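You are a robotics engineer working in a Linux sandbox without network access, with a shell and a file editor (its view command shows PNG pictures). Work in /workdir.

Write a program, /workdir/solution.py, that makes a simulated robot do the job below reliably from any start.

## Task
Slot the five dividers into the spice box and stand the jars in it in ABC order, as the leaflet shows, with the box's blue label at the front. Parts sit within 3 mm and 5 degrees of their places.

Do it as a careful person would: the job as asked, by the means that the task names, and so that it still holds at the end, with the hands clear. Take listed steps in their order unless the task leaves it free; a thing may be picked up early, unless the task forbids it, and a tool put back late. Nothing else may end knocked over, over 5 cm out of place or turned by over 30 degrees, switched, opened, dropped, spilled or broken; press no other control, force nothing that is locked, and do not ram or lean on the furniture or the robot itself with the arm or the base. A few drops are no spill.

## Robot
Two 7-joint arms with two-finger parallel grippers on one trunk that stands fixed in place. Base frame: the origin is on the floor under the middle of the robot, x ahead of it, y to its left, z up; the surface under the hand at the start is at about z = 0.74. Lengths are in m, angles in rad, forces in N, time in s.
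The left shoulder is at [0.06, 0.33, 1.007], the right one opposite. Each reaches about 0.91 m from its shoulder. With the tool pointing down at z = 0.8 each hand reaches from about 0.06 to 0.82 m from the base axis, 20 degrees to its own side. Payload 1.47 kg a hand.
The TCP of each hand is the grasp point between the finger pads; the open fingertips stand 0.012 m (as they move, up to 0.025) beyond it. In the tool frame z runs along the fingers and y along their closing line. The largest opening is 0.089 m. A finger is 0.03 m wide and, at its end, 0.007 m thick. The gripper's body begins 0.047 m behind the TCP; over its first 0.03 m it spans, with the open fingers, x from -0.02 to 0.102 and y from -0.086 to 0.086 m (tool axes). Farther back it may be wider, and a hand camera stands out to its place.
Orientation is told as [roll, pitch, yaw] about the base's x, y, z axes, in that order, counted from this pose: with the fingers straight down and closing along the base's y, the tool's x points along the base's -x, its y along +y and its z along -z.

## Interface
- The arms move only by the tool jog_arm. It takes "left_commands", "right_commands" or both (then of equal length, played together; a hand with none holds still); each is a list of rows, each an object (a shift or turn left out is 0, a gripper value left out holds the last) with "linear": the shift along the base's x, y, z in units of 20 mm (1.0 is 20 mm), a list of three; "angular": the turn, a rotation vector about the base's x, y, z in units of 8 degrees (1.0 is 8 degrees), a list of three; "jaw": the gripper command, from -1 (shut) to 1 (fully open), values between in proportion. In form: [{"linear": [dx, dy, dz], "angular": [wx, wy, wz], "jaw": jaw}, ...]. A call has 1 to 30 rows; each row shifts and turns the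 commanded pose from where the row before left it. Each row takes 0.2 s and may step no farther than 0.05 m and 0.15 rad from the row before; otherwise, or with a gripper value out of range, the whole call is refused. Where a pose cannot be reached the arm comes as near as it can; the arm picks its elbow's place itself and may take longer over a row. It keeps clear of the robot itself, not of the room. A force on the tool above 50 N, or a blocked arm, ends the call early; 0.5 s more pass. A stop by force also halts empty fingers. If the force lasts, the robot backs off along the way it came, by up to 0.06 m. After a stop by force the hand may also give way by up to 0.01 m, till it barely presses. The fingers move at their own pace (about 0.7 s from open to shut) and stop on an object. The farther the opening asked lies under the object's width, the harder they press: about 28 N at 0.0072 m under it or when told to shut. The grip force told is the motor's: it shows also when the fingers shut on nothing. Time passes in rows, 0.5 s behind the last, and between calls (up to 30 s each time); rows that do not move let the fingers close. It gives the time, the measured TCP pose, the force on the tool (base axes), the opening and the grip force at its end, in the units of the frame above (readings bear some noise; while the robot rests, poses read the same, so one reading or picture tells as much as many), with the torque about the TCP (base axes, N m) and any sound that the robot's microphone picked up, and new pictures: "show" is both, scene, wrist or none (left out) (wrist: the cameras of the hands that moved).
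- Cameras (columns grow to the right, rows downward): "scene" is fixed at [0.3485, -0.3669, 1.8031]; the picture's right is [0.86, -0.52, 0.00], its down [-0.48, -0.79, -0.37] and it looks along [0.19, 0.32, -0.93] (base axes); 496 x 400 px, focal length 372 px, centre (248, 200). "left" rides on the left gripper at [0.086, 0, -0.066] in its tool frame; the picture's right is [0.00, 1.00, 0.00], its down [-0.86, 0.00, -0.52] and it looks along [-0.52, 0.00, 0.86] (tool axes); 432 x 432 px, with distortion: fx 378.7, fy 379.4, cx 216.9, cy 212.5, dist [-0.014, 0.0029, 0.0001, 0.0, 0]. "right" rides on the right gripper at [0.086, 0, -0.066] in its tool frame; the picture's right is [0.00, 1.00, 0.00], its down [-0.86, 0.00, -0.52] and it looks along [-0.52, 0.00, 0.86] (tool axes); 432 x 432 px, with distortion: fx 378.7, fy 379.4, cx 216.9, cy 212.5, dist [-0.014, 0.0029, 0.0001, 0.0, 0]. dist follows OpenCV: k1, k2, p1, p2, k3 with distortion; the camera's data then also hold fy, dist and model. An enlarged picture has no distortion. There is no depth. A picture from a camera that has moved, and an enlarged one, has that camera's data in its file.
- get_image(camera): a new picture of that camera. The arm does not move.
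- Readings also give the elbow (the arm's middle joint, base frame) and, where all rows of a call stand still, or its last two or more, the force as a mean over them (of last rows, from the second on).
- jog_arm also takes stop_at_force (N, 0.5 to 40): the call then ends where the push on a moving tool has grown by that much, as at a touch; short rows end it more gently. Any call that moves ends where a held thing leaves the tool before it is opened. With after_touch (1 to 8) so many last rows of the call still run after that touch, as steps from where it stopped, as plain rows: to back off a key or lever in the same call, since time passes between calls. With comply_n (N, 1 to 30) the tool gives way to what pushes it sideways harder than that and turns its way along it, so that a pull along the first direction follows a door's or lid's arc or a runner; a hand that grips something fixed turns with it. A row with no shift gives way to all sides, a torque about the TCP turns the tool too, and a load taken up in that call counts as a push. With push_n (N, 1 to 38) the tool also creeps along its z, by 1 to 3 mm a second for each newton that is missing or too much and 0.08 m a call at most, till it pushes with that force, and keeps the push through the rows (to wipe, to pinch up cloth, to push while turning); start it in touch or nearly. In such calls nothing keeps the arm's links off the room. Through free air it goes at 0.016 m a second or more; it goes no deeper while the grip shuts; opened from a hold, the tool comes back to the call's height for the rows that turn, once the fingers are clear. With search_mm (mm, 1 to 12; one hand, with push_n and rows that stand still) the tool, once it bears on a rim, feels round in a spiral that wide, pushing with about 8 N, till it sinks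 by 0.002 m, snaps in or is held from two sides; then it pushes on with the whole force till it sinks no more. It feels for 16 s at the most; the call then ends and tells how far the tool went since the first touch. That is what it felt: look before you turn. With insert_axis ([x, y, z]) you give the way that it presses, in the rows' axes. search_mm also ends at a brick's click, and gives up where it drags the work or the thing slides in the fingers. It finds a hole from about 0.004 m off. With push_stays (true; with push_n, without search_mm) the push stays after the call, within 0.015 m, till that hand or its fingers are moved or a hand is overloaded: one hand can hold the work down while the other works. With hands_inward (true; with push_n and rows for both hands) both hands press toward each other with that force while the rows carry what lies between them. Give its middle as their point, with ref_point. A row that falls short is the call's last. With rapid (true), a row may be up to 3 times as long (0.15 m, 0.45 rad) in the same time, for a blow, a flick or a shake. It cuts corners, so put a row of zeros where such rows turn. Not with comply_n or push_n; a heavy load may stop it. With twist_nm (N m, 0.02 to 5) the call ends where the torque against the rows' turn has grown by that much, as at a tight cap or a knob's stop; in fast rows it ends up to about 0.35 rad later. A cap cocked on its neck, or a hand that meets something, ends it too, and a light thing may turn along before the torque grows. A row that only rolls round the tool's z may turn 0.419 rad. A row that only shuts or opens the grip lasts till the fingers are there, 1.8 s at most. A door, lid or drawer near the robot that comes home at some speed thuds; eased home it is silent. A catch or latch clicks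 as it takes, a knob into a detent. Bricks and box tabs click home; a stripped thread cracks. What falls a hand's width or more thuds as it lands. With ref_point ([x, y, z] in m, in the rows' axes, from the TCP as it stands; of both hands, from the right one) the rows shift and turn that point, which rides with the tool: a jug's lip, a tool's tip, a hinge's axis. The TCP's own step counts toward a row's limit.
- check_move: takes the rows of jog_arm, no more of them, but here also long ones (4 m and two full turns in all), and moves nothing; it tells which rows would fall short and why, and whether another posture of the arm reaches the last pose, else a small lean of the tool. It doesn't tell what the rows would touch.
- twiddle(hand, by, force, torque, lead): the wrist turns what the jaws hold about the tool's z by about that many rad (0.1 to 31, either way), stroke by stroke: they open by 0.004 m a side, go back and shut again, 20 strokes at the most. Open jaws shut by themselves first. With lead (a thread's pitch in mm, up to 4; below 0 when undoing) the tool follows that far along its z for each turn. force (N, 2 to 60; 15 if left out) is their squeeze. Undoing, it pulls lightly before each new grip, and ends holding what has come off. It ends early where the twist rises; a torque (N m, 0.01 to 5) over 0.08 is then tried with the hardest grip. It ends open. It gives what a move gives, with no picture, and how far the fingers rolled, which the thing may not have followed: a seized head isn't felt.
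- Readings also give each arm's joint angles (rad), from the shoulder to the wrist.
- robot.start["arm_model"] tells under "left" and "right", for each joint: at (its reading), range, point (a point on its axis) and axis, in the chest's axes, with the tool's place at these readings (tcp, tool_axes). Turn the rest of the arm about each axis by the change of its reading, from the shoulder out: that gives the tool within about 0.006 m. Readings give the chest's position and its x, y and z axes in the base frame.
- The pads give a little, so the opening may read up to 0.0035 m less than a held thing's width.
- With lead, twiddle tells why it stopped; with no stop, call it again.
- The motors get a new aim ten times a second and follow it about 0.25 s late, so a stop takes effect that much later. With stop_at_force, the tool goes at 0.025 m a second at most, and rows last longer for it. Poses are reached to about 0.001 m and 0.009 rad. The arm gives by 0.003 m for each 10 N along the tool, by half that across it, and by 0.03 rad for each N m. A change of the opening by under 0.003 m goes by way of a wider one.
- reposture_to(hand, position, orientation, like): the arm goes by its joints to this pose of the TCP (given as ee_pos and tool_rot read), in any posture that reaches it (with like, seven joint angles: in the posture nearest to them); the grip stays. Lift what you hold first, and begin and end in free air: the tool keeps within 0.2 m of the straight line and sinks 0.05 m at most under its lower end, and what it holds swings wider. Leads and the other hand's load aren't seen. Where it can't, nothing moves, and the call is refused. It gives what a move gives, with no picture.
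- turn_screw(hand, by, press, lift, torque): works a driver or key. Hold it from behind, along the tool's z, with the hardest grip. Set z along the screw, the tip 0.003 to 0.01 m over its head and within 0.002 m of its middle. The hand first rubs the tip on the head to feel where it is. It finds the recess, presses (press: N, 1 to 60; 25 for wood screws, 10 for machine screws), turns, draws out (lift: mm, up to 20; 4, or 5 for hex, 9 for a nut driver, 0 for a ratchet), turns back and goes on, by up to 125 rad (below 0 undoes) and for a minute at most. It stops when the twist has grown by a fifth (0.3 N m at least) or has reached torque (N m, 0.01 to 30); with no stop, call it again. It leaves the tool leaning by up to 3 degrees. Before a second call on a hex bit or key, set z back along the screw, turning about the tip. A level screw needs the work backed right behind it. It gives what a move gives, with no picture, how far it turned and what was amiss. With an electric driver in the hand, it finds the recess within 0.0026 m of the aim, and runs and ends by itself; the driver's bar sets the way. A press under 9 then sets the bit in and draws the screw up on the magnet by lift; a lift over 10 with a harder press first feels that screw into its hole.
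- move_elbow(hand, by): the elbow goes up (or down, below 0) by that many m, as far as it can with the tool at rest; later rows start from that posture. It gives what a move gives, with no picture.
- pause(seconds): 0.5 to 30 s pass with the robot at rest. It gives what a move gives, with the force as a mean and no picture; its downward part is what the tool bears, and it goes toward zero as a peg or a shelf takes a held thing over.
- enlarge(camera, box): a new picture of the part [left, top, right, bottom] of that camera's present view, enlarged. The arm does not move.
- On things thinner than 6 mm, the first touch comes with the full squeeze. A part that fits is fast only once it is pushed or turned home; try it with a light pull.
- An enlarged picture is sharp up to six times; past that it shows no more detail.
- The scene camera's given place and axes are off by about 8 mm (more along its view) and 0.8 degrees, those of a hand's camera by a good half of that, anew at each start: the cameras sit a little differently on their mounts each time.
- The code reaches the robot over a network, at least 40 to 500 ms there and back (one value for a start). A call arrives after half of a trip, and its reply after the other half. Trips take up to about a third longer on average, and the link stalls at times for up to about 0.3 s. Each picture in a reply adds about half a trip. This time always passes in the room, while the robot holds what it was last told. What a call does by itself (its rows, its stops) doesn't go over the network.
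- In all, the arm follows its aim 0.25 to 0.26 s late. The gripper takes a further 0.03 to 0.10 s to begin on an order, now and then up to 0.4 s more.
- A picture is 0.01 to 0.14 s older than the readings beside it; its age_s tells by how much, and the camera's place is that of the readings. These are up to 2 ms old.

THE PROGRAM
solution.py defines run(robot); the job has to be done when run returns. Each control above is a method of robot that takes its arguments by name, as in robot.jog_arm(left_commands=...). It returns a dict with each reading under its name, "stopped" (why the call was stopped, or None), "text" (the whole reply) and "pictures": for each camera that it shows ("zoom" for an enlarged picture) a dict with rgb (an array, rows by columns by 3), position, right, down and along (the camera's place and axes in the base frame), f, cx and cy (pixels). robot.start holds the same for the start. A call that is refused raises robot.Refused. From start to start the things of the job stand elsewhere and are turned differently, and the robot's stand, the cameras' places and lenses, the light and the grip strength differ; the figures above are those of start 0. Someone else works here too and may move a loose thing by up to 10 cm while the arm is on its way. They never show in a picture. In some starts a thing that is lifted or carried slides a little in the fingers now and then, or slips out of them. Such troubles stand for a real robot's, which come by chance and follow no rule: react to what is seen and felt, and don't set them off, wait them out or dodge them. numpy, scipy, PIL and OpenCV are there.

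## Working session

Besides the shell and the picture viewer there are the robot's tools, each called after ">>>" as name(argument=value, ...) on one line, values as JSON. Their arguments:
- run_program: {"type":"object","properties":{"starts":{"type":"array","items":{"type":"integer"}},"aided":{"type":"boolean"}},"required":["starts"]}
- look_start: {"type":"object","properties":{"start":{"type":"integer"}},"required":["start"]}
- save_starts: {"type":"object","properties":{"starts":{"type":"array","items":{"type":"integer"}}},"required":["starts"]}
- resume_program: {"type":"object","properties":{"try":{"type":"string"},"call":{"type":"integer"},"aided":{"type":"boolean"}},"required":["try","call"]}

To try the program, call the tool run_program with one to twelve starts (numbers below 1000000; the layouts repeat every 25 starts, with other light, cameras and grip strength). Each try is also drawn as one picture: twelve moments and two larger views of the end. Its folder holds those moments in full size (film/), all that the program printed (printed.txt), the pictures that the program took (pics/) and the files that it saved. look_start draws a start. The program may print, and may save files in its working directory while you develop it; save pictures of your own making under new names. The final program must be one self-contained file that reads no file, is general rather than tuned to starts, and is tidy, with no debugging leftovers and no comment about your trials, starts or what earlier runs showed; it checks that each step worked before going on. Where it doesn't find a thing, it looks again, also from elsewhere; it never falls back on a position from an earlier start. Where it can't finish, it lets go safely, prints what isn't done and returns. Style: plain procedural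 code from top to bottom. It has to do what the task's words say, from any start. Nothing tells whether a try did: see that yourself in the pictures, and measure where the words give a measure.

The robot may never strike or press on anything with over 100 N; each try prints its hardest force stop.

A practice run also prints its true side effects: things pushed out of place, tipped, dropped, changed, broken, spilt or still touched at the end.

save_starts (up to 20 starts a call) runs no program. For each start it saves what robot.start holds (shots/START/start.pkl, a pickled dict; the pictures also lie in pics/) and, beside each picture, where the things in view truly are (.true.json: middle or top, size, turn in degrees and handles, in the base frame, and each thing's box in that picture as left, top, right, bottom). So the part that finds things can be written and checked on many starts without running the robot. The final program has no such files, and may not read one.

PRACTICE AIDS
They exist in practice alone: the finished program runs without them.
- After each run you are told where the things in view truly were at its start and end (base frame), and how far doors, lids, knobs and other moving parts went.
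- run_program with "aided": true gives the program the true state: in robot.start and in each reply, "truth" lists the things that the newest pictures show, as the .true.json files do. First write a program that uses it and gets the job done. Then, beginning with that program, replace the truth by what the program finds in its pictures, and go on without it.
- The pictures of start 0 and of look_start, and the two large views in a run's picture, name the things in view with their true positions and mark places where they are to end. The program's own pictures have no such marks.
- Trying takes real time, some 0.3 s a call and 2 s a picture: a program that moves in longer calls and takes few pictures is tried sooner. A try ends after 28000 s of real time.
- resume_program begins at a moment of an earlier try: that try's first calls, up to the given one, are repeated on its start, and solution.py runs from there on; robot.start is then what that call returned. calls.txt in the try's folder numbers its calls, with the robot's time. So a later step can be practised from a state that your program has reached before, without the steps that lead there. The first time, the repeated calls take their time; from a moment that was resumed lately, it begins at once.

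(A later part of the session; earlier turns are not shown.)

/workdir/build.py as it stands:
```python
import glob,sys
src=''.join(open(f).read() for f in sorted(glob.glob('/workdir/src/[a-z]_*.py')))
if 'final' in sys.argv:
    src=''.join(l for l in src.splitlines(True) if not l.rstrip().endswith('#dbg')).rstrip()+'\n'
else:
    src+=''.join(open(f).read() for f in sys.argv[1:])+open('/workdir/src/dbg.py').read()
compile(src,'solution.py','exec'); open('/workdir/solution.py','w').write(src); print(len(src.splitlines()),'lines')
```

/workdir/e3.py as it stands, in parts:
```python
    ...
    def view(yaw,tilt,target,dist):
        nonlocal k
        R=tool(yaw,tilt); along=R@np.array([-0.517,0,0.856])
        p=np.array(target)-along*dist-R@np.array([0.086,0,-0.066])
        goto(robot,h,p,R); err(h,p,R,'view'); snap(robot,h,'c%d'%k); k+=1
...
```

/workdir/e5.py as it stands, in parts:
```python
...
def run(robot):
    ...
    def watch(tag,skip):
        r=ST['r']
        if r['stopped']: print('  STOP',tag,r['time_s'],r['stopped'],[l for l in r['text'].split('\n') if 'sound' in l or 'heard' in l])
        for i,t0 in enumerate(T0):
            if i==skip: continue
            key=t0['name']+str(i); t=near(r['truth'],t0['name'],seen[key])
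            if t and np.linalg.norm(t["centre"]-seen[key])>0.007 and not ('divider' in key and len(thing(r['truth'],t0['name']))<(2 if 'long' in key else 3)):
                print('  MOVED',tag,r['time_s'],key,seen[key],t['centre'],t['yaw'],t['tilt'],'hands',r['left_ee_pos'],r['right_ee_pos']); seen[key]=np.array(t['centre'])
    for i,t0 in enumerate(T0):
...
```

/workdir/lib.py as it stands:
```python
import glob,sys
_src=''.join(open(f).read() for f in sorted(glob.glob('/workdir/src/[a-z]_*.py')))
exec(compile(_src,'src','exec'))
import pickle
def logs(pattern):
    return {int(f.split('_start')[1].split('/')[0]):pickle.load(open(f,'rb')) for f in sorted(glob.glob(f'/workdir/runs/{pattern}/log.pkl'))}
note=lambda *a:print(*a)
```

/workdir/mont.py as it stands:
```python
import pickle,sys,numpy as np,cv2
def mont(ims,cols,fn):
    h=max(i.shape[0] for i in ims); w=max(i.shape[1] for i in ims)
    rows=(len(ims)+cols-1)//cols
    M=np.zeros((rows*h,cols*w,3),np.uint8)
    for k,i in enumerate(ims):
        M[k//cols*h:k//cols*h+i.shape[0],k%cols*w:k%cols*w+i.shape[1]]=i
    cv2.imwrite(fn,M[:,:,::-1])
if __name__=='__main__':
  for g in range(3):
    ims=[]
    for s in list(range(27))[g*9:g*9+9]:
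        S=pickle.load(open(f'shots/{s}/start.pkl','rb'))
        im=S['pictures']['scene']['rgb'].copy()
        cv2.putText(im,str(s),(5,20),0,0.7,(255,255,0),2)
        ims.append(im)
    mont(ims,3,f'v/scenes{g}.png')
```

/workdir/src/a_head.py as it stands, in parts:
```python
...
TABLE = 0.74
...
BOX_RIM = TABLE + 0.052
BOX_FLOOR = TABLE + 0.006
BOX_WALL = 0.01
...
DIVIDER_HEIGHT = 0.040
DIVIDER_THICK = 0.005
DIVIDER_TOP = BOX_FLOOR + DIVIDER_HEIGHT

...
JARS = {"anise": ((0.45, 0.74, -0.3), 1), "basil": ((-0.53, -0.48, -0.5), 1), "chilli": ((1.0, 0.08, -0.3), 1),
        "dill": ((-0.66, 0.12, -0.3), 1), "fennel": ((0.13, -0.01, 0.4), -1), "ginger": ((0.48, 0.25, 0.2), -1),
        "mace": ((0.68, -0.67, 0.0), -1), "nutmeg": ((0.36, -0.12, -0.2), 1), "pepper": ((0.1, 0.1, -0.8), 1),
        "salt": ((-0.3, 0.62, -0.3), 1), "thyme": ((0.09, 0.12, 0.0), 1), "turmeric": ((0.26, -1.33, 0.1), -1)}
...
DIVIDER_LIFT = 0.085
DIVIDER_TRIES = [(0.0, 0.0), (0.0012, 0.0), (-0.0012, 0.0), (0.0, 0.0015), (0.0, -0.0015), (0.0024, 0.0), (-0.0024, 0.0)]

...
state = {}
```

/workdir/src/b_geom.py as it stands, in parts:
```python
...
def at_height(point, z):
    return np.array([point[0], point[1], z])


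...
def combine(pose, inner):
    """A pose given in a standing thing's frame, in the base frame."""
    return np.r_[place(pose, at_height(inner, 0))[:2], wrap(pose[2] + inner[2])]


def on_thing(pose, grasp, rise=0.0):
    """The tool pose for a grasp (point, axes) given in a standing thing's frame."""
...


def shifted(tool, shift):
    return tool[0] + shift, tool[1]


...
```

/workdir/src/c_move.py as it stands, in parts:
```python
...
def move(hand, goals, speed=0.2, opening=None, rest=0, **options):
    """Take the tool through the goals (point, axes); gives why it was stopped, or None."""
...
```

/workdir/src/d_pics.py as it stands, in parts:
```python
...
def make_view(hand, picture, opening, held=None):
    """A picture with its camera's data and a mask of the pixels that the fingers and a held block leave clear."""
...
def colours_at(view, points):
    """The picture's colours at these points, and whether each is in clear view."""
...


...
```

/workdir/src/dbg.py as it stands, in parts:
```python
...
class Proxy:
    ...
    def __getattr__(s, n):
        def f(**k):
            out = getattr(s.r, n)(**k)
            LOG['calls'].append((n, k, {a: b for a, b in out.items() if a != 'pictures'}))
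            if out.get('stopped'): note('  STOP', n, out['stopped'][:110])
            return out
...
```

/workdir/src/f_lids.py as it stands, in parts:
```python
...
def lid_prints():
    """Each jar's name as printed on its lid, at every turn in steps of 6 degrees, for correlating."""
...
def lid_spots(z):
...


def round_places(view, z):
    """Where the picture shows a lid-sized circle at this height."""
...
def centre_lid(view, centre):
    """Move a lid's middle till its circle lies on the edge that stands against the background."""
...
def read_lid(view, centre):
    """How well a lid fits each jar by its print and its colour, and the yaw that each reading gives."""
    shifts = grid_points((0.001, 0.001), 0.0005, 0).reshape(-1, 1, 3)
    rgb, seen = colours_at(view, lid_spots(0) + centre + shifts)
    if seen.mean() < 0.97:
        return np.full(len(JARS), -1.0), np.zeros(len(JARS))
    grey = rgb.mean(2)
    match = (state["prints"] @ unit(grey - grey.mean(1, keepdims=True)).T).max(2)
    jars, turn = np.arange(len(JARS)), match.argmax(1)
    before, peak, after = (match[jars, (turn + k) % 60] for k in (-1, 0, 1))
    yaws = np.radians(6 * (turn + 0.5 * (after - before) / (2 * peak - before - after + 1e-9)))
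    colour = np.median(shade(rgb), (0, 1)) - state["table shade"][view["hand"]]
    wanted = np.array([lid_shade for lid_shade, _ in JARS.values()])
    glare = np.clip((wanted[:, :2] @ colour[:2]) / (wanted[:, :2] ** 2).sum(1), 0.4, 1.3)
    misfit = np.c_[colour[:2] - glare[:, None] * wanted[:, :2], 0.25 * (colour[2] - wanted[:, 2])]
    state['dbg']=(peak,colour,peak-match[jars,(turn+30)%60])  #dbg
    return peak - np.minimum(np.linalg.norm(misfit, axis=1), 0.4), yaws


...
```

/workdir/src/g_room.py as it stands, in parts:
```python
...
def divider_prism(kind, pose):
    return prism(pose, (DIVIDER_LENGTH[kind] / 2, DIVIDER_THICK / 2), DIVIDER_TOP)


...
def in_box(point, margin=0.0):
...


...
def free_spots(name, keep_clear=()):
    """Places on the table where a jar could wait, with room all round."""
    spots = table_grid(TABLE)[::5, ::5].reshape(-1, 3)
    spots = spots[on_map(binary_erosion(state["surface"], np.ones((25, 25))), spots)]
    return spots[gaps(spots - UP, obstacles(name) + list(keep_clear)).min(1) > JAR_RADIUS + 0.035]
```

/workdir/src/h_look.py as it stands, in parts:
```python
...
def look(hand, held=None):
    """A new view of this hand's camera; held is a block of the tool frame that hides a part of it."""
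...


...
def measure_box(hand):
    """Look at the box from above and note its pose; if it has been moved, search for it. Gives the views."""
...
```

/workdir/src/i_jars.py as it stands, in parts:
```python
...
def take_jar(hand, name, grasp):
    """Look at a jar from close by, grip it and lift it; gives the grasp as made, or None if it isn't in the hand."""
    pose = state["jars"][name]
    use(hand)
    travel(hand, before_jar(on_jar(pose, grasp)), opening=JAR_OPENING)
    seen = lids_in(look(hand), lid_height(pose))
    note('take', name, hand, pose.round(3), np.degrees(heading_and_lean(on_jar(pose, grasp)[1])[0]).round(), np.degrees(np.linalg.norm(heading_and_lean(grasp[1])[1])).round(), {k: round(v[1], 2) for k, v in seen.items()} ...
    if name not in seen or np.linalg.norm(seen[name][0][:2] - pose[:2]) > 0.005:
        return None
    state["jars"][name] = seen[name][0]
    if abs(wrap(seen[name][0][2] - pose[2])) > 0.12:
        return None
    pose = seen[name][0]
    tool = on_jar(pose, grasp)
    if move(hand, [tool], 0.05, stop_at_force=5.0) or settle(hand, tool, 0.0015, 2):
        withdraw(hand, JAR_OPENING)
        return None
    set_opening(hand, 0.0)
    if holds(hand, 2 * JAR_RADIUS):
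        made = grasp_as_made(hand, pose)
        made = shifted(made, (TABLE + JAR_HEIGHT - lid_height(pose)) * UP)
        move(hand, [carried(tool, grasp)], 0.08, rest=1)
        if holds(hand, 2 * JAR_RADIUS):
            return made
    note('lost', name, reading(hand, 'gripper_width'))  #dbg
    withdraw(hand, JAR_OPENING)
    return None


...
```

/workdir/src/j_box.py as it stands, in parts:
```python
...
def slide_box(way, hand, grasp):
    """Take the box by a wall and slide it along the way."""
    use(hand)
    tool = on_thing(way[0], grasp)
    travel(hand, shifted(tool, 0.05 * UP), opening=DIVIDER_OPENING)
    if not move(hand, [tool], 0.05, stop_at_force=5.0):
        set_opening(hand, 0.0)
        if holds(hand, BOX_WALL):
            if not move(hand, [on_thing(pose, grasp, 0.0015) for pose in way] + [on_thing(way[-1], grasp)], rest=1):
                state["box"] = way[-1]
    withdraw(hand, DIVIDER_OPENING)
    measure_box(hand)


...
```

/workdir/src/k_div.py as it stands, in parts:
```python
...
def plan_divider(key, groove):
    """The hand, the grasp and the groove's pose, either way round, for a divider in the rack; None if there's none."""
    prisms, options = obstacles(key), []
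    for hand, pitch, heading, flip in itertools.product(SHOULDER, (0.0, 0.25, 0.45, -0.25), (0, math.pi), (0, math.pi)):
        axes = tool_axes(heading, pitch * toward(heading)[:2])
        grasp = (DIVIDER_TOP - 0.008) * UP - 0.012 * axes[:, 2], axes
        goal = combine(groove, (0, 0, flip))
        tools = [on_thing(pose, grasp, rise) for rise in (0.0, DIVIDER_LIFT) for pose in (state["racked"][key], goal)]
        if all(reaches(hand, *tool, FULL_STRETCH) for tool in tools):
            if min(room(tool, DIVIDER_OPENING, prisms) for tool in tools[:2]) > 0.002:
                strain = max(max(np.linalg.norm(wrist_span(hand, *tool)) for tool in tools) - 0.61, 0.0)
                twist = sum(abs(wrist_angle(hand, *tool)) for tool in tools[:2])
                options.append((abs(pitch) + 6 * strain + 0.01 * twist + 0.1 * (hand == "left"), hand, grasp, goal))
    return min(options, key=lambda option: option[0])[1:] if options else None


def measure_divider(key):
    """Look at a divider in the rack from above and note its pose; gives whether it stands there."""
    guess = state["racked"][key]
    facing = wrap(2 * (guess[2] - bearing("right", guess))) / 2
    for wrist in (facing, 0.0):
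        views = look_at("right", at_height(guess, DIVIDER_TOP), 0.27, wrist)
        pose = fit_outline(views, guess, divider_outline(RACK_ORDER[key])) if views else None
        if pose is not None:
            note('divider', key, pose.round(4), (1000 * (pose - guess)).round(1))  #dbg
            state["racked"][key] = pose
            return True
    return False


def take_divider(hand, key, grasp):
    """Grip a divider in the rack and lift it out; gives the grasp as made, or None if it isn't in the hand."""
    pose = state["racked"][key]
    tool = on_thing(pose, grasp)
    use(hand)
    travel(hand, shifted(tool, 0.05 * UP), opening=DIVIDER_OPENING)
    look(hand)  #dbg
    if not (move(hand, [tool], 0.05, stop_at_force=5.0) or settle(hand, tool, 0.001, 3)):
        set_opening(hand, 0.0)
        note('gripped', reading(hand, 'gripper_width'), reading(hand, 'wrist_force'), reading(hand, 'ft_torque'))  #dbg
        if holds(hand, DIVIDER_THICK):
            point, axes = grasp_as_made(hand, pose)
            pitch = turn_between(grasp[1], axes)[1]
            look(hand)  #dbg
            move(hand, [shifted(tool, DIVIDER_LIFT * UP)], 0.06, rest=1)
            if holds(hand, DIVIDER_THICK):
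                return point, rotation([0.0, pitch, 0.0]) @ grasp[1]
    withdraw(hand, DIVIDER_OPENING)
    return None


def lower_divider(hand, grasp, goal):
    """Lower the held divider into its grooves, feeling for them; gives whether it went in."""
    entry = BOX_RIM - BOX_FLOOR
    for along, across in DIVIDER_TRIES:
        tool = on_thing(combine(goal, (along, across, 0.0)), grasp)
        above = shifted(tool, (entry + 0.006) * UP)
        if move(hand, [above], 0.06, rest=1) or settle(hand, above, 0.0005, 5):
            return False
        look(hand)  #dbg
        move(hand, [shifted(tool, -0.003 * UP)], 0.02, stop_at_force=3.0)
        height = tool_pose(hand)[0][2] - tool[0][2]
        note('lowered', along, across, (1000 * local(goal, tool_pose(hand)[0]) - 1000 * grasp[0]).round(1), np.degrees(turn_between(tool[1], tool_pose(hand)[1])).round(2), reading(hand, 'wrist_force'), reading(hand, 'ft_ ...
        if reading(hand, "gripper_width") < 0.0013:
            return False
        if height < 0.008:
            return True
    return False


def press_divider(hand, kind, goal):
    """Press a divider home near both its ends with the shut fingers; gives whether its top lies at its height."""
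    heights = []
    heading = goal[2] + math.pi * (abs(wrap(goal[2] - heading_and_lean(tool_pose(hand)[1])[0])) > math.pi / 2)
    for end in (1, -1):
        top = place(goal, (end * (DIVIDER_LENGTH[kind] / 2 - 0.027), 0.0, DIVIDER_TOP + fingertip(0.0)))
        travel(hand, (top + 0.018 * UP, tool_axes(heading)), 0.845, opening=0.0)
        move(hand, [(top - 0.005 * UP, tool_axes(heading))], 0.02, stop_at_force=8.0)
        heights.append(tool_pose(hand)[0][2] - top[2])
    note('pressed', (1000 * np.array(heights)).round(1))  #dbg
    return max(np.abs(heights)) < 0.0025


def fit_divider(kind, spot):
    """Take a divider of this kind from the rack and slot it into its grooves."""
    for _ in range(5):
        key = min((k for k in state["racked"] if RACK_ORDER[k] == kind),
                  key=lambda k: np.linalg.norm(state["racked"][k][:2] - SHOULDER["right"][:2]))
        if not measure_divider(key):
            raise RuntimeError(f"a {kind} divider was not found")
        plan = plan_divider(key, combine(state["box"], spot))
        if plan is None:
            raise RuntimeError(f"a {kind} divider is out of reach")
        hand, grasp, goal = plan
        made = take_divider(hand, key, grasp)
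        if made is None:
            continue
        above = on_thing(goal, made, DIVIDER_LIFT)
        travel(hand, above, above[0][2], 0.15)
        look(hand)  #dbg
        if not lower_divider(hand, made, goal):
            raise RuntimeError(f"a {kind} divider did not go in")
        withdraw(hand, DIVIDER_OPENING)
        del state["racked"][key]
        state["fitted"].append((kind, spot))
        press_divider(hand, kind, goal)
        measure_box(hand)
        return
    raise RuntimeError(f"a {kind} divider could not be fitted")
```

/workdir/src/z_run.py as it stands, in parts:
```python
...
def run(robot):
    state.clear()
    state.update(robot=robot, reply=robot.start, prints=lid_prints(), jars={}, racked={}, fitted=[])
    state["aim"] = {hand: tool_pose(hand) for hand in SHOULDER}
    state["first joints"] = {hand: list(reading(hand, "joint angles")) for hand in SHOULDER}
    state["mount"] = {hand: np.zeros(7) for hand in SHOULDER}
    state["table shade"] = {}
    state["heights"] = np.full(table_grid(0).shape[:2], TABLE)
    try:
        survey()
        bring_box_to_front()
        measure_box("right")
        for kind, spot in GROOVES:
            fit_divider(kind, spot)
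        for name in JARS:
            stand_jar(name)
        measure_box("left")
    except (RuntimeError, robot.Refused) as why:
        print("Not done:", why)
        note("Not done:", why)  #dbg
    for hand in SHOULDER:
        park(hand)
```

View /workdir/v/a.png

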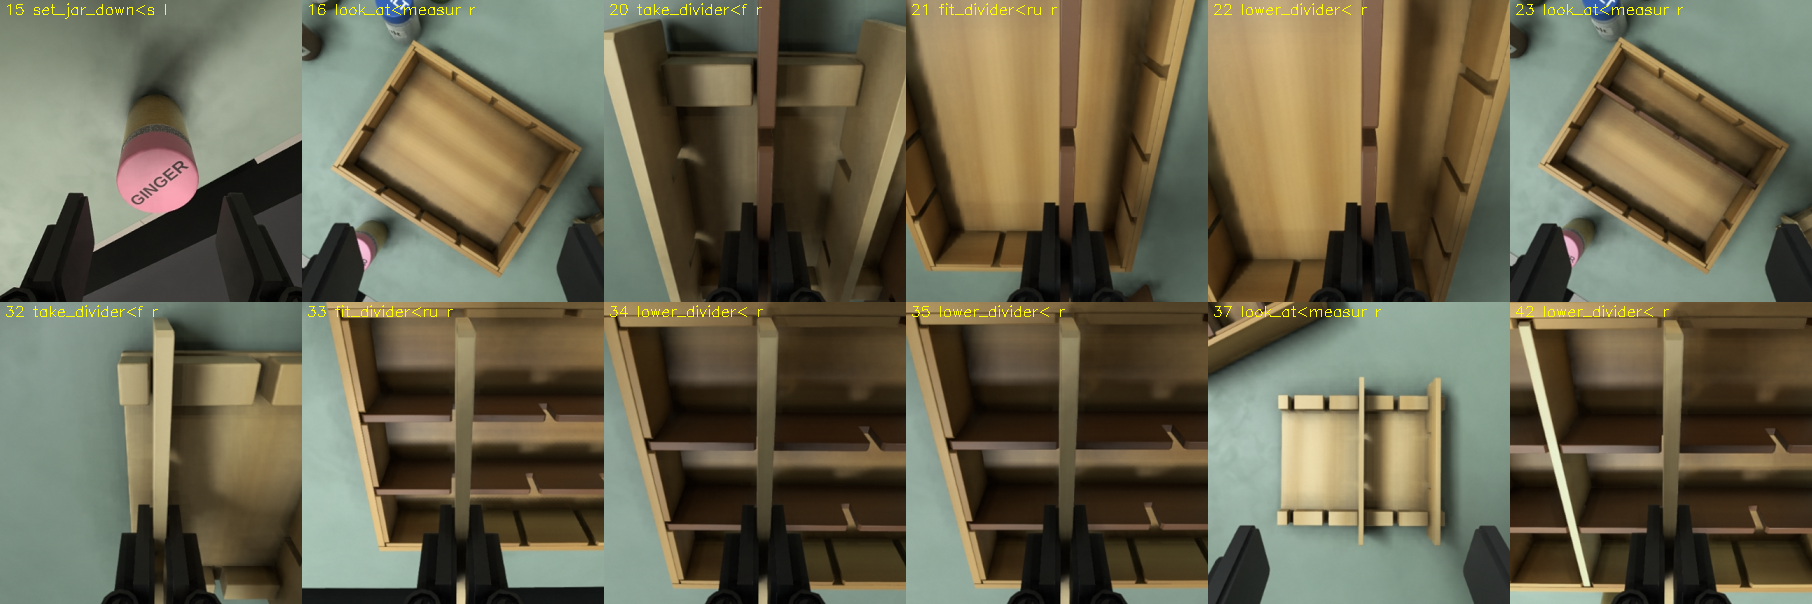

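```bash
cd /workdir && cat > ed.py <<'E'
def sub(f,*pairs):
    p='/workdir/src/'+f+'.py'; s=open(p).read()
    for a,b in zip(pairs[::2],pairs[1::2]):
        assert a in s,(f,a); s=s.replace(a,b)
    open(p,'w').write(s)
def swap(f,start,end,new):
    p='/workdir/src/'+f+'.py'; s=open(p).read()
    i=s.index(start); j=len(s) if end is None else s.index(end,i+1)
    open(p,'w').write(s[:i]+new+s[j:])
E
python - <<'E'
from ed import *
sub('a_head',"BOX_FLOOR = TABLE + 0.006","BOX_FLOOR = TABLE + 0.012","DIVIDER_TOP = BOX_FLOOR + DIVIDER_HEIGHT","RACKED_TOP = TABLE + 0.046\nSEAT_RISE = BOX_RIM - RACKED_TOP",
 "(0.0012, 0.0), (-0.0012, 0.0), (0.0, 0.0015), (0.0, -0.0015), (0.0024, 0.0), (-0.0024, 0.0)]","(0.001, 0.0), (-0.001, 0.0), (0.0, 0.001), (0.0, -0.001), (0.002, 0.0), (-0.002, 0.0)]")
sub('e_find',"DIVIDER_TOP","RACKED_TOP")
sub('h_look',"DIVIDER_TOP","RACKED_TOP")
sub('g_room',"DIVIDER_THICK / 2), DIVIDER_TOP)","DIVIDER_THICK / 2), BOX_RIM if in_box(pose) else RACKED_TOP)","np.ones((25, 25))","np.ones((41, 41))")
sub('k_div',"(DIVIDER_TOP - 0.008)","(RACKED_TOP - 0.008)","at_height(guess, DIVIDER_TOP)","at_height(guess, RACKED_TOP)","DIVIDER_TOP + fingertip","BOX_RIM + fingertip",
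 "tool = on_thing(combine(goal, (along, across, 0.0)), grasp)","tool = on_thing(combine(goal, (along, across, 0.0)), grasp, SEAT_RISE)",
 "tools = [on_thing(pose, grasp, rise) for rise in (0.0, DIVIDER_LIFT) for pose in (state[\"racked\"][key], goal)]",
 "tools = [on_thing(state[\"racked\"][key], grasp), on_thing(goal, grasp, SEAT_RISE)]\n        tools += [on_thing(pose, grasp, DIVIDER_LIFT) for pose in (state[\"racked\"][key], goal)]",
 "        look(hand)  #dbg\n        move(hand, [shifted(tool, -0.003","        move(hand, [shifted(tool, -0.003",
 "    look(hand)  #dbg\n    if not (move","    if not (move",
 "        measure_box(hand)\n        return","        return",
 "        key = min(","        measure_box(\"right\")\n        key = min(")
sub('z_run','        measure_box("right")\n','',"        for name in JARS:\n",'        measure_box("left")\n        for name in JARS:\n')
sub('f_lids',"    rgb, seen = colours_at(view, lid_spots(0) + centre + shifts)","    blur = 0.0005 * view[\"focal\"][0] / np.linalg.norm(centre - view[\"origin\"])\n    softened = cv2.GaussianBlur(view[\"rgb\"], (0, 0), math.sqrt(max(blur ** 2 - 0.5, 0.01)))\n    rgb, seen = colours_at(dict(view, rgb=softened), lid_spots(0) + centre + shifts)")
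sub('i_jars',"{k: round(v[1], 2) for","{k: round(float(v[1]), 2) for")
sub('dbg',"if out.get('stopped'): note","if out.get('stopped') and 'as much as was asked' not in out['stopped']: note")
E
python build.py
```

```text
1326 lines
```

>>> run_program(starts=[1,0,2,17])

```text
start 1: the program ran to its end; ended at 862 s after 411 calls; force stops 0; side effects: none; picture: runs/016_start1/film.png
truly, at the start (base frame, m): spice box middle [0.62, -0.105, 0.766], turned -88.0 degrees; long divider middle [0.537, -0.399, 0.766], turned -118.0 degrees; long divider middle [0.466, -0.362, 0.766], turned -118.0 degrees; short divider middle [0.431, -0.343, 0.766], turned -118.0 degrees; short divider middle [0.502, -0.38, 0.766], turned -118.0 degrees; short divider middle [0.573, -0.417, 0.766], turned -118.0 degrees; anise jar middle [0.641, 0.243, 0.779], turned 81.0 degrees; basil jar middle [0.759, 0.152, 0.779], turned -36.0 degrees; chilli jar middle [0.481, 0.292, 0.779], turned -140.0 degrees; dill jar middle [0.644, 0.067, 0.779], turned -110.0 degrees; fennel jar middle [0.816, 0.264, 0.779], turned -60.0 degrees; ginger jar middle [0.457, 0.026, 0.779], turned -82.0 degrees; mace jar middle [0.603, 0.355, 0.779], turned -87.0 degrees; nutmeg jar middle [0.474, 0.182, 0.779], turned -65.0 degrees; pepper jar middle [0.712, 0.074, 0.779], turned -104.0 degrees; salt jar middle [0.57, 0.078, 0.779], turned -96.0 degrees
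truly, at the end (base frame, m): spice box middle [0.455, -0.08, 0.766], turned -90.0 degrees; long divider middle [0.426, -0.08, 0.772], turned -90.0 degrees; long divider middle [0.484, -0.08, 0.772], turned -90.0 degrees; short divider middle [0.454, -0.022, 0.772], turned 180.0 degrees; short divider middle [0.454, -0.08, 0.772], turned 180.0 degrees; short divider middle [0.455, -0.138, 0.772], turned 180.0 degrees; anise jar middle [0.513, 0.005, 0.791], turned -90.0 degrees; basil jar middle [0.513, -0.051, 0.791], turned -90.0 degrees; chilli jar middle [0.513, -0.109, 0.791], turned -91.0 degrees; dill jar middle [0.513, -0.167, 0.791], turned -90.0 degrees; fennel jar middle [0.456, 0.006, 0.791], turned -90.0 degrees; ginger jar middle [0.456, -0.051, 0.791], turned -90.0 degrees; mace jar middle [0.454, -0.109, 0.791], turned -89.0 degrees; nutmeg jar middle [0.455, -0.166, 0.791], turned -89.0 degrees; pepper jar middle [0.398, 0.007, 0.791], turned -91.0 degrees; salt jar middle [0.398, -0.051, 0.791], turned -90.0 degrees

start 0: the program ran to its end; ended at 648 s after 298 calls; force stops 0; side effects: none; picture: runs/016_start0/film.png
truly, at the start (base frame, m): spice box middle [0.623, -0.129, 0.766], turned 153.0 degrees; long divider middle [0.605, -0.427, 0.766], turned -102.0 degrees; long divider middle [0.527, -0.411, 0.766], turned -102.0 degrees; short divider middle [0.488, -0.403, 0.766], turned -102.0 degrees; short divider middle [0.566, -0.419, 0.766], turned -102.0 degrees; short divider middle [0.644, -0.435, 0.766], turned -102.0 degrees; anise jar middle [0.639, 0.229, 0.779], turned -104.0 degrees; basil jar middle [0.808, 0.104, 0.779], turned -105.0 degrees; chilli jar middle [0.545, 0.303, 0.779], turned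 -87.0 degrees; dill jar middle [0.632, 0.078, 0.779], turned -93.0 degrees; fennel jar middle [0.757, 0.314, 0.779], turned -69.0 degrees; ginger jar middle [0.534, 0.057, 0.779], turned 175.0 degrees; mace jar middle [0.66, 0.309, 0.779], turned -73.0 degrees; nutmeg jar middle [0.43, 0.13, 0.779], turned -109.0 degrees; pepper jar middle [0.73, 0.102, 0.779], turned -79.0 degrees; salt jar middle [0.619, 0.152, 0.779], turned -121.0 degrees
truly, at the end (base frame, m): spice box middle [0.428, -0.109, 0.766], turned -91.0 degrees; long divider middle [0.399, -0.109, 0.772], turned -91.0 degrees; long divider middle [0.457, -0.109, 0.772], turned -91.0 degrees; short divider middle [0.428, -0.051, 0.772], turned 179.0 degrees; short divider middle [0.428, -0.108, 0.772], turned 179.0 degrees; short divider middle [0.427, -0.167, 0.772], turned 179.0 degrees; anise jar middle [0.487, -0.022, 0.791], turned -90.0 degrees; basil jar middle [0.486, -0.081, 0.791], turned -91.0 degrees; chilli jar middle [0.486, -0.139, 0.791], turned -91.0 degrees; dill jar middle [0.484, -0.196, 0.791], turned -90.0 degrees; fennel jar middle [0.429, -0.023, 0.791], turned -89.0 degrees; ginger jar middle [0.428, -0.079, 0.791], turned -91.0 degrees; mace jar middle [0.365, -0.148, 0.806], turned 103.0 degrees; nutmeg jar middle [0.43, 0.13, 0.779], turned -109.0 degrees; pepper jar middle [0.73, 0.102, 0.779], turned -79.0 degrees; salt jar middle [0.619, 0.152, 0.779], turned -121.0 degrees
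Not done: the mace jar was not found

start 2: the program ran to its end; ended at 712 s after 358 calls; force stops 0; side effects: none; picture: runs/016_start2/film.png
truly, at the start (base frame, m): spice box middle [0.691, -0.124, 0.766], turned -84.0 degrees; long divider middle [0.684, -0.441, 0.766], turned -113.0 degrees; long divider middle [0.611, -0.409, 0.766], turned -113.0 degrees; short divider middle [0.574, -0.393, 0.766], turned -113.0 degrees; short divider middle [0.648, -0.425, 0.766], turned -113.0 degrees; short divider middle [0.721, -0.456, 0.766], turned -113.0 degrees; anise jar middle [0.682, 0.242, 0.779], turned -91.0 degrees; basil jar middle [0.803, 0.158, 0.779], turned -99.0 degrees; chilli jar middle [0.61, 0.325, 0.779], turned 47.0 degrees; dill jar middle [0.684, 0.073, 0.779], turned -103.0 degrees; fennel jar middle [0.843, 0.222, 0.779], turned -90.0 degrees; ginger jar middle [0.534, 0.086, 0.779], turned -84.0 degrees; mace jar middle [0.756, 0.315, 0.779], turned -111.0 degrees; nutmeg jar middle [0.614, 0.234, 0.779], turned -122.0 degrees; pepper jar middle [0.791, 0.082, 0.779], turned -134.0 degrees; salt jar middle [0.608, 0.082, 0.779], turned -96.0 degrees
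truly, at the end (base frame, m): spice box middle [0.455, -0.079, 0.766], turned -90.0 degrees; long divider middle [0.426, -0.079, 0.772], turned -90.0 degrees; long divider middle [0.484, -0.079, 0.772], turned -90.0 degrees; short divider middle [0.454, -0.021, 0.772], turned -180.0 degrees; short divider middle [0.455, -0.079, 0.772], turned -180.0 degrees; short divider middle [0.456, -0.137, 0.772], turned -180.0 degrees; anise jar middle [0.513, 0.007, 0.791], turned -90.0 degrees; basil jar middle [0.512, -0.051, 0.791], turned -90.0 degrees; chilli jar middle [0.514, -0.108, 0.791], turned -90.0 degrees; dill jar middle [0.513, -0.167, 0.791], turned -90.0 degrees; fennel jar middle [0.456, 0.007, 0.791], turned -89.0 degrees; ginger jar middle [0.455, -0.051, 0.791], turned -90.0 degrees; mace jar middle [0.756, 0.315, 0.779], turned -111.0 degrees; nutmeg jar middle [0.614, 0.234, 0.779], turned -122.0 degrees; pepper jar middle [0.791, 0.082, 0.779], turned -134.0 degrees; salt jar middle [0.608, 0.082, 0.779], turned -96.0 degrees
Not done: the mace jar could not be stood in its cell

start 17: the program ran to its end; ended at 169 s after 73 calls; force stops 0; side effects: none; picture: runs/016_start17/film.png
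truly, at the start (base frame, m): spice box middle [0.598, 0.01, 0.766], turned -176.0 degrees; long divider middle [0.603, -0.233, 0.766], turned -52.0 degrees; long divider middle [0.54, -0.282, 0.766], turned -52.0 degrees; short divider middle [0.508, -0.307, 0.766], turned -52.0 degrees; short divider middle [0.571, -0.258, 0.766], turned -52.0 degrees; short divider middle [0.635, -0.209, 0.766], turned -52.0 degrees; anise jar middle [0.628, 0.391, 0.779], turned -99.0 degrees; basil jar middle [0.71, 0.29, 0.779], turned -94.0 degrees; chilli jar middle [0.472, 0.482, 0.779], turned -166.0 degrees; dill jar middle [0.625, 0.158, 0.779], turned -113.0 degrees; fennel jar middle [0.774, 0.375, 0.779], turned 90.0 degrees; ginger jar middle [0.543, 0.16, 0.779], turned -95.0 degrees; mace jar middle [0.602, 0.492, 0.779], turned -68.0 degrees; nutmeg jar middle [0.532, 0.389, 0.779], turned -110.0 degrees; pepper jar middle [0.647, 0.238, 0.779], turned -100.0 degrees; salt jar middle [0.63, 0.317, 0.779], turned -116.0 degrees
truly, at the end (base frame, m): spice box middle [0.486, 0.025, 0.766], turned -91.0 degrees; long divider middle [0.603, -0.233, 0.766], turned -52.0 degrees; long divider middle [0.54, -0.282, 0.766], turned -52.0 degrees; short divider middle [0.508, -0.307, 0.766], turned -52.0 degrees; short divider middle [0.571, -0.258, 0.766], turned -52.0 degrees; short divider middle [0.635, -0.209, 0.766], turned -52.0 degrees; anise jar middle [0.628, 0.391, 0.779], turned -99.0 degrees; basil jar middle [0.71, 0.29, 0.779], turned -94.0 degrees; chilli jar middle [0.472, 0.482, 0.779], turned -166.0 degrees; dill jar middle [0.625, 0.158, 0.779], turned -113.0 degrees; fennel jar middle [0.774, 0.375, 0.779], turned 90.0 degrees; ginger jar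 middle [0.541, 0.24, 0.779], turned -95.0 degrees; mace jar middle [0.602, 0.492, 0.779], turned -68.0 degrees; nutmeg jar middle [0.532, 0.389, 0.779], turned -110.0 degrees; pepper jar middle [0.647, 0.238, 0.779], turned -100.0 degrees; salt jar middle [0.63, 0.317, 0.779], turned -116.0 degrees
Not done: a long divider was not found
```

```bash
cd /workdir; n(){ grep -v settle runs/$1/notes.txt | cut -c1-190; }; n 016_start1 | grep -v -e ' set ' -e gripped| tail -n +18; echo; n 016_start0 | tail -n 8; echo; n 016_start2 | tail -n 14; echo; n 016_start17
```

```text
[198 c83 v22] box right [ 0.1 -0.1  0.2]
[201 c85 v23] divider 3 [ 0.5373 -0.3993 -2.0521] [ -2.4  -1.2 -10.1]
[227 c100 v25] lowered 0.0 0.0 [-0.5  0.7  6.1] [-0.    0.    0.07] [0.0, -0.2, -0.3] [0.03, 0.01, -0.01]
[240 c106 v25] pressed [-0.7 -0.6]
[244 c108 v26] box right [-0.1  0.2 -0.4]
[247 c110 v27] divider 0 [ 0.4311 -0.3435 -2.0518] [-1.7  0.1 -9.8]
[272 c125 v29] lowered 0.0 0.0 [ 0.5 -0.7  8.7] [ 0.4   0.11 -0.22] [0.2, 0.1, 1.0] [-0.01, 0.03, 0.0]
[285 c131 v29] pressed [-0.7 -0.8]
[288 c133 v30] box right [0.1 0.2 0.2]
[292 c135 v31] divider 2 [ 0.5018 -0.3808 -2.0522] [ -2.2  -0.8 -10.1]
[316 c150 v33] lowered 0.0 0.0 [-0.1 -0.3 43.9] [ 0.4  -0.23 -0.4 ] [0.0, -0.2, -0.3] [0.01, 0.02, -0.04]
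[326 c157 v33] lowered 0.001 0.0 [ 1.4 -0.7  6.4] [-0.12 -0.23  0.11] [-0.2, 0.0, 0.6] [0.0, 0.07, 0.02]
[338 c163 v33] pressed [-0.9 -0.9]
[342 c165 v34] box right [ 0.  -0.1 -0.3]
[345 c167 v35] divider 4 [ 0.5729 -0.4178 -2.052 ] [-2.4 -1.4 -9.9]
[369 c180 v37] lowered 0.0 0.0 [-0.4 -1.   6. ] [0.   0.11 0.02] [-0.3, -0.4, 0.7] [0.0, -0.04, 0.01]
[381 c186 v37] pressed [-0.9 -0.8]
[390 c189 v38] box left [-0.   0.6 -0. ]
[396 c191 v39] take anise left [0.641 0.243 1.421] 66.0 0.0 {'ginger': 0.77, 'anise': 0.78} [ 0.3 -0.1 -1.6]
[420 c202 v40] stood anise 0.82 [ 1.3 -0.1] -0.7
[420 c202 v40] aside basil left [ 0.68   0.22  -0.625]
[425 c204 v41] take basil left [ 0.759  0.153 -0.625] -21.0 15.0 {'basil': 0.73} [-0.2 -0.1  3. ]
[449 c217 v42] stood basil 0.69 [0.2 0. ] 0.1
[452 c219 v43] take basil left [ 0.68   0.22  -0.624] -6.0 0.0 {'basil': 0.83} [ 0.2  0.1 -5.8]
[475 c231 v44] stood basil 0.83 [ 0.  -0.2] 0.3
[479 c233 v45] take chilli left [ 0.481  0.292 -2.442] 10.0 0.0 {'chilli': 0.85} [-0.3  0.   5.8]
[501 c243 v46] stood chilli 0.76 [0.  0.6] -0.4
[508 c245 v47] take dill left [ 0.644  0.066 -1.914] -110.0 0.0 {'dill': 0.81} [ 0.2  0.6 -3.8]
[529 c255 v48] stood dill 0.76 [-0.8  0. ] 0.0
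[529 c255 v48] aside fennel left [ 0.68   0.26  -1.043]
[534 c257 v49] take fennel left [ 0.816  0.264 -1.043] 0.0 15.0 {'fennel': 0.71} [ 0.  -0.8 -4.5]
[555 c268 v50] stood fennel 0.62 [0.5 0.3] -0.4
[557 c270 v51] take fennel left [ 0.68   0.26  -1.049] -0.0 0.0 {'fennel': 0.89} [0.1 0.2 7.7]
[578 c280 v52] stood fennel 0.74 [1.  0.2] 0.3
[582 c282 v53] take ginger left [ 0.62   0.16  -1.428] -37.0 0.0 {'ginger': 0.73, 'thyme': 0.92} [-0.1  0.1  1.6]
[604 c293 v54] stood ginger 0.68 [0.5 1. ] 0.2
[608 c295 v55] take mace left [ 0.603  0.356 -1.532] -133.0 0.0 {'mace': 0.77} [0.2 0.1 5.6]
[630 c305 v56] stood mace 0.6 [ 0.2 -0.3] 0.2
[643 c308 v57] take nutmeg right [ 0.474  0.182 -1.14 ] 70.0 0.0 {'nutmeg': 0.8} [ 0.3 -0.1 -9.4]
[666 c320 v58] stood nutmeg 0.74 [-0.2  0.2] 0.3
[676 c323 v59] take pepper left [ 0.712  0.074 -1.804] -28.0 0.0 {'pepper': 0.83} [-0.2  0.1  3.6]
[701 c337 v60] stood pepper 0.86 [0.7 0.5] -0.4
[712 c340 v61] take salt right [ 0.569  0.079 -1.673] 39.0 0.0 {} False
[727 c345 v63] take salt left [ 0.616  0.158 -1.631] -138.0 0.0 {'salt': 0.8} [-0.1 -0.2  0.5]
[733 c349 v63]   STOP jog_arm stopped in row 10 (left hand): the held thing left the tool; the commanded pose is now the measured one
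[736 c349 v63] lost salt 0.0
[747 c355 v65] take salt left [ 0.606  0.169 -1.612] -47.0 0.0 {'salt': 0.72} [-0.2 -0.1 -1.1]
[768 c365 v66] stood salt 0.75 [0.5 0.8] -0.1
[772 c367 v67] take thyme left [ 0.55   0.2   -1.271] -118.0 0.0 {'thyme': 0.82} [-0.8 -0.3 -0.4]
[797 c380 v68] stood thyme 0.63 [0. 0.] -0.2
[797 c380 v68] aside turmeric left [ 0.68  0.18 -0.79]
[803 c382 v69] take turmeric left [ 0.832  0.126 -1.79 ] -13.0 30.0 {'turmeric': 0.6} [ 0.3 -0.6  0.4]
[831 c396 v72] take turmeric left [ 0.679  0.18  -0.866] -5.0 0.0 {'turmeric': 0.74} [-0.1 -0.7 -0.7]
[855 c408 v73] stood turmeric 0.55 [-0.4  0. ] -0.2
[858 c410 v74] box left [ 0. -0.  0.]
[862 c411 v74] real time 654

[578 c261 v49] set ginger [ 0.   1.  -0.1] [0.1, -0.5, 0.2] 0.0428
[581 c264 v50] stood ginger 0.62 [-1.3  0.8] 0.9
[590 c267 v51] take mace left [ 0.66   0.309 -1.288] -29.0 0.0 {'mace': 0.64} [ 0.6 -0.   2.2]
[603 c271 v51]   travel missed left [ 0.428 -0.138  0.912] 0.033 [3.061, -1.126, -1.599, 1.557, -1.133, 1.555, 0.688]
[608 c276 v51] set mace [15.7 28.  77.9] [0.9, 0.3, 0.3] 0.0427
[614 c280 v52]   travel missed left [ 0.417 -0.08   1.059] 0.036 [2.494, -1.101, -1.094, 2.044, -1.293, 1.309, 0.749]
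[644 c297 v60] Not done: the mace jar was not found
[648 c298 v60] real time 485

[615 c314 v51] set ginger [-0.2 -0.3  0. ] [0.1, 0.2, 0.0] 0.0429
[618 c317 v52] stood ginger 0.68 [ 0.6 -0.4] -0.2
[623 c319 v53] take mace left [ 0.756  0.315 -1.942] -66.0 0.0 {} False
[632 c323 v55] take mace left [ 0.756  0.315 -1.944] -66.0 0.0 {} False
[641 c327 v57] take mace left [ 0.756  0.315 -1.946] -67.0 0.0 {} False
[650 c331 v59] take mace left [ 0.756  0.315 -1.947] -67.0 0.0 {} False
[659 c335 v61] take mace left [ 0.756  0.315 -1.94 ] -66.0 0.0 {} False
[668 c339 v63] take mace left [ 0.756  0.315 -1.946] -66.0 0.0 {} False
[677 c343 v65] take mace left [ 0.756  0.315 -1.942] -66.0 0.0 {} False
[686 c347 v67] take mace left [ 0.756  0.315 -1.943] -66.0 0.0 {} False
[694 c351 v69] take mace left [ 0.756  0.315 -1.941] -66.0 0.0 {} False
[704 c355 v71] take mace left [ 0.756  0.315 -1.943] -66.0 0.0 {} False
[708 c357 v72] Not done: the mace jar could not be stood in its cell
[712 c358 v72] real time 538

[35 c16 v6] spot box 0.76 [ 0.6    0.012 -3.089]
[50 c22 v9] calibrated right 1.0 [ 0.5986  0.0111 -3.0771] [ 6.8 -1.2  4.1 -6.4 -2.2 -3.7  1.5]
[73 c29 v12] calibrated left 1.0 [ 0.5977  0.0109 -3.0771] [-4.6 -0.5  0.  -1.6 -3.5  0.8  1.6]
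[73 c29 v12] label 1.0 0.0
[73 c29 v12] rack 0.59 [ 0.572 -0.26  -2.251]
[73 c29 v12] jars {'dill': [0.627, 0.159, -1.976], 'ginger': [0.544, 0.161, -1.663], 'thyme': [0.441, 0.181, -1.85], 'pepper': [0.648, 0.24, -1.755], 'basil': [0.711, 0.289, -1.643], 'salt':
[73 c29 v12] slide [ 0.598  0.011 -3.077] [ 0.485  0.025 -1.571] 33 right [0.118 0.    0.795] ['ginger', 'thyme']
[73 c29 v12] aside ginger left [ 0.54   0.24  -1.663]
[82 c31 v13] take ginger left [ 0.544  0.161 -1.663] -20.0 0.0 {'ginger': 0.87} [-1.5 -0.1 -5.5]
[100 c40 v13] set ginger [ 0.2 -0.1  0. ] [-0.3, 0.6, 0.0] 0.0425
[103 c43 v14] stood ginger 0.84 [-0.7 -0. ] -0.1
[103 c43 v14] slide [ 0.598  0.011 -3.077] [ 0.485  0.025 -1.571] 33 right [0.118 0.    0.795] ['thyme']
[103 c43 v14] aside thyme left [ 0.48  0.3  -1.85]
[106 c45 v15] take thyme left [ 0.441  0.181 -1.85 ] -16.0 0.0 {'thyme': 0.82} [-2.3 -0.4 -4.9]
[124 c53 v15] set thyme [-0.   0.   0.1] [0.0, 0.5, 0.6] 0.0427
[127 c56 v16] stood thyme 0.73 [-0.2 -0.3] -0.4
[127 c56 v16] slide [ 0.598  0.011 -3.077] [ 0.485  0.025 -1.571] 33 right [0.118 0.    0.795] []
[159 c66 v17] box right [  1.3   0.8 -13.5]
[160 c68 v18] box right [0.4 0.1 0.1]
[166 c72 v20] Not done: a long divider was not found
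[169 c73 v20] real time 122
```

```bash
cd /workdir && cat >> lib.py <<'E'
def load(run):
    d=pickle.load(open(f'/workdir/runs/{run}/log.pkl','rb')); state.update(d['state']); state['prints']=lid_prints(); return d
def getview(d,i,snap=True):
    v=d['views'][i]
    if snap: state.update(v['snap'])
    return make_view(v['hand'],v,v['opening'],v['held'])
E
python - <<'E'
from lib import *
from mont import mont
ims=[]
for run,idx in (('016_start2',[52,53,51]),('016_start1',[55,72,68]),('016_start0',[51,52]),('016_start17',[5,18,19])):
    d=load(run)
    for i in idx:
        v=getview(d,i); im=cv2.resize(v['rgb'].astype(np.uint8),None,fx=.7,fy=.7,interpolation=cv2.INTER_AREA); cv2.putText(im,f'{run[4:]} {i}',(4,14),0,0.5,(255,255,0),1); ims.append(im)
        if run in('016_start2','016_start1'):
            z=0.83 if 'set' in d['views'][i]['tag'] else 0.818
            for c in round_places(v,z):
                f,y=read_lid(v,centre_lid(v,c)); k=f.argmax()
                if f[k]>0: print(run,i,list(JARS)[k],f[k].round(2),state['dbg'][0][k].round(2),state['dbg'][1].round(2),state['dbg'][2][k].round(2))
mont(ims,6,'v/a.png')
d=load('016_start0')
for k,(n,a,r) in enumerate(d['calls']):
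    if 195<k<274 and n=='jog_arm' and len(a.get('left_commands',[]))>12: print(k,r['left_ee_pos'],r['left_joint angles'],r['left_elbow'])
print(d['calls'][270][2]['text'])
E
```

```text
016_start2 52 mace 0.43 0.64 [ 0.55 -0.27 -0.26] 0.17
016_start2 53 turmeric 0.88 0.89 [ 0.25 -1.18  0.09] 0.1
016_start2 53 mace 0.83 0.85 [ 0.63 -0.6  -0.05] 0.34
016_start2 51 mace 0.04 0.28 [ 0.32 -0.31 -0.97] 0.09
016_start2 51 dill 0.27 0.67 [ 0.37 -0.36 -1.01] 0.1
016_start2 51 mace 0.02 0.34 [ 0.41 -0.44 -1.28] 0.0
016_start2 51 ginger 0.23 0.46 [ 0.27 -0.06 -0.43] 0.02
016_start2 51 basil 0.88 0.91 [-0.34 -0.32 -0.64] 0.38
016_start2 51 ginger 0.68 0.72 [0.48 0.22 0.05] 0.12
016_start2 51 mace 0.2 0.51 [ 0.36 -0.53 -1.12] 0.04
016_start1 55 nutmeg 0.07 0.34 [ 0.38 -0.36 -0.78] 0.0
016_start1 55 nutmeg 0.11 0.25 [ 0.33 -0.22 -0.57] 0.01
016_start1 55 mace 0.6 0.7 [ 0.72 -0.67 -0.39] 0.28
016_start1 55 basil 0.9 0.95 [-0.39 -0.38 -0.69] 0.41
016_start1 72 nutmeg 0.72 0.89 [ 0.36 -0.12 -0.87] 0.18
016_start1 72 turmeric 0.55 0.66 [ 0.25 -0.71  0.01] 0.12
016_start1 68 turmeric 0.6 0.76 [ 0.29 -1.1  -0.46] 0.1
196 [0.6788, 0.2197, 0.8656] [0.911, 1.023, -1.19, 1.395, 0.948, 1.344, -0.808] [0.2571, 0.1512, 1.1404]
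201 [0.4849, -0.0809, 0.9128] [1.634, 0.866, -1.255, 1.55, 0.833, 1.339, -0.756] [0.0945, 0.0946, 1.1855]
211 [0.544, 0.3035, 0.8644] [1.285, 0.688, -1.384, 2.079, 0.784, 1.072, -1.48] [0.1643, 0.1593, 1.2253]
216 [0.4839, -0.1374, 0.9134] [1.524, 0.955, -1.18, 1.299, 0.864, 1.431, -0.649] [0.117, 0.0827, 1.1593]
231 [0.484, -0.1962, 0.9132] [1.363, 1.054, -1.072, 0.962, 0.88, 1.517, -0.506] [0.1599, 0.0793, 1.1285]
239 [0.7581, 0.3143, 0.8651] [0.422, 1.208, -1.11, 0.813, 0.995, 1.515, -0.438] [0.3362, 0.2567, 1.0905]
244 [0.4289, -0.0225, 0.9152] [1.963, 0.829, -1.518, 1.909, 0.873, 1.306, -0.361] [0.0243, 0.1057, 1.2033]
251 [0.3003, 0.5509, 1.0492] [1.723, 0.62, -2.635, 2.281, 0.286, 1.422, -0.335] [0.0641, 0.1934, 1.2685]
265 [0.6611, 0.3093, 0.8636] [2.492, -0.759, -2.224, 1.571, -0.651, 1.14, -0.082] [0.2627, 0.4343, 1.1981]
270 [0.4436, -0.1092, 0.9116] [3.061, -1.126, -1.599, 1.557, -1.133, 1.555, 0.688] [0.3282, 0.2975, 1.1329]
time_s: 602.8
left_ee_pos: [0.4436, -0.1092, 0.9116]
left_tool_rot: [-0.009, 0.004, 2.363]
left_wrist_force: [0.2, 0.5, -0.9]
left_ft_torque: [0.03, 0.01, 0.0]
left_gripper_width: 0.0427
left_grip_force: 27.4
left_joint angles: [3.061, -1.126, -1.599, 1.557, -1.133, 1.555, 0.688]
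left_elbow: [0.3282, 0.2975, 1.1329]
left hand out of reach, approached as far as the arm can: row 18 (row 18: joint 1 at its end (1 is at the shoulder); short by 0.021 m and 0.017 rad)
right_ee_pos: [0.3004, -0.5499, 1.0494]
right_tool_rot: [-0.003, -0.002, 2.445]
right_wrist_force: [0.2, 0.5, 0.0]
right_ft_torque: [-0.03, -0.01, 0.0]
right_gripper_width: 0.0548
right_grip_force: 0.2
right_joint angles: [0.969, -1.363, -0.806, 2.18, -0.901, 2.021, 0.948]
right_elbow: [-0.0658, -0.5811, 1.1044]
left joints allow a turn about the tool's z of: [3.665, -2.269]
chest position: [-0.0001, 0.0001, 1.0069]
chest axes: [[1.0, 0.0, 0.0], [0.0, 1.0, 0.0], [0.0, 0.0, 1.0]]
```

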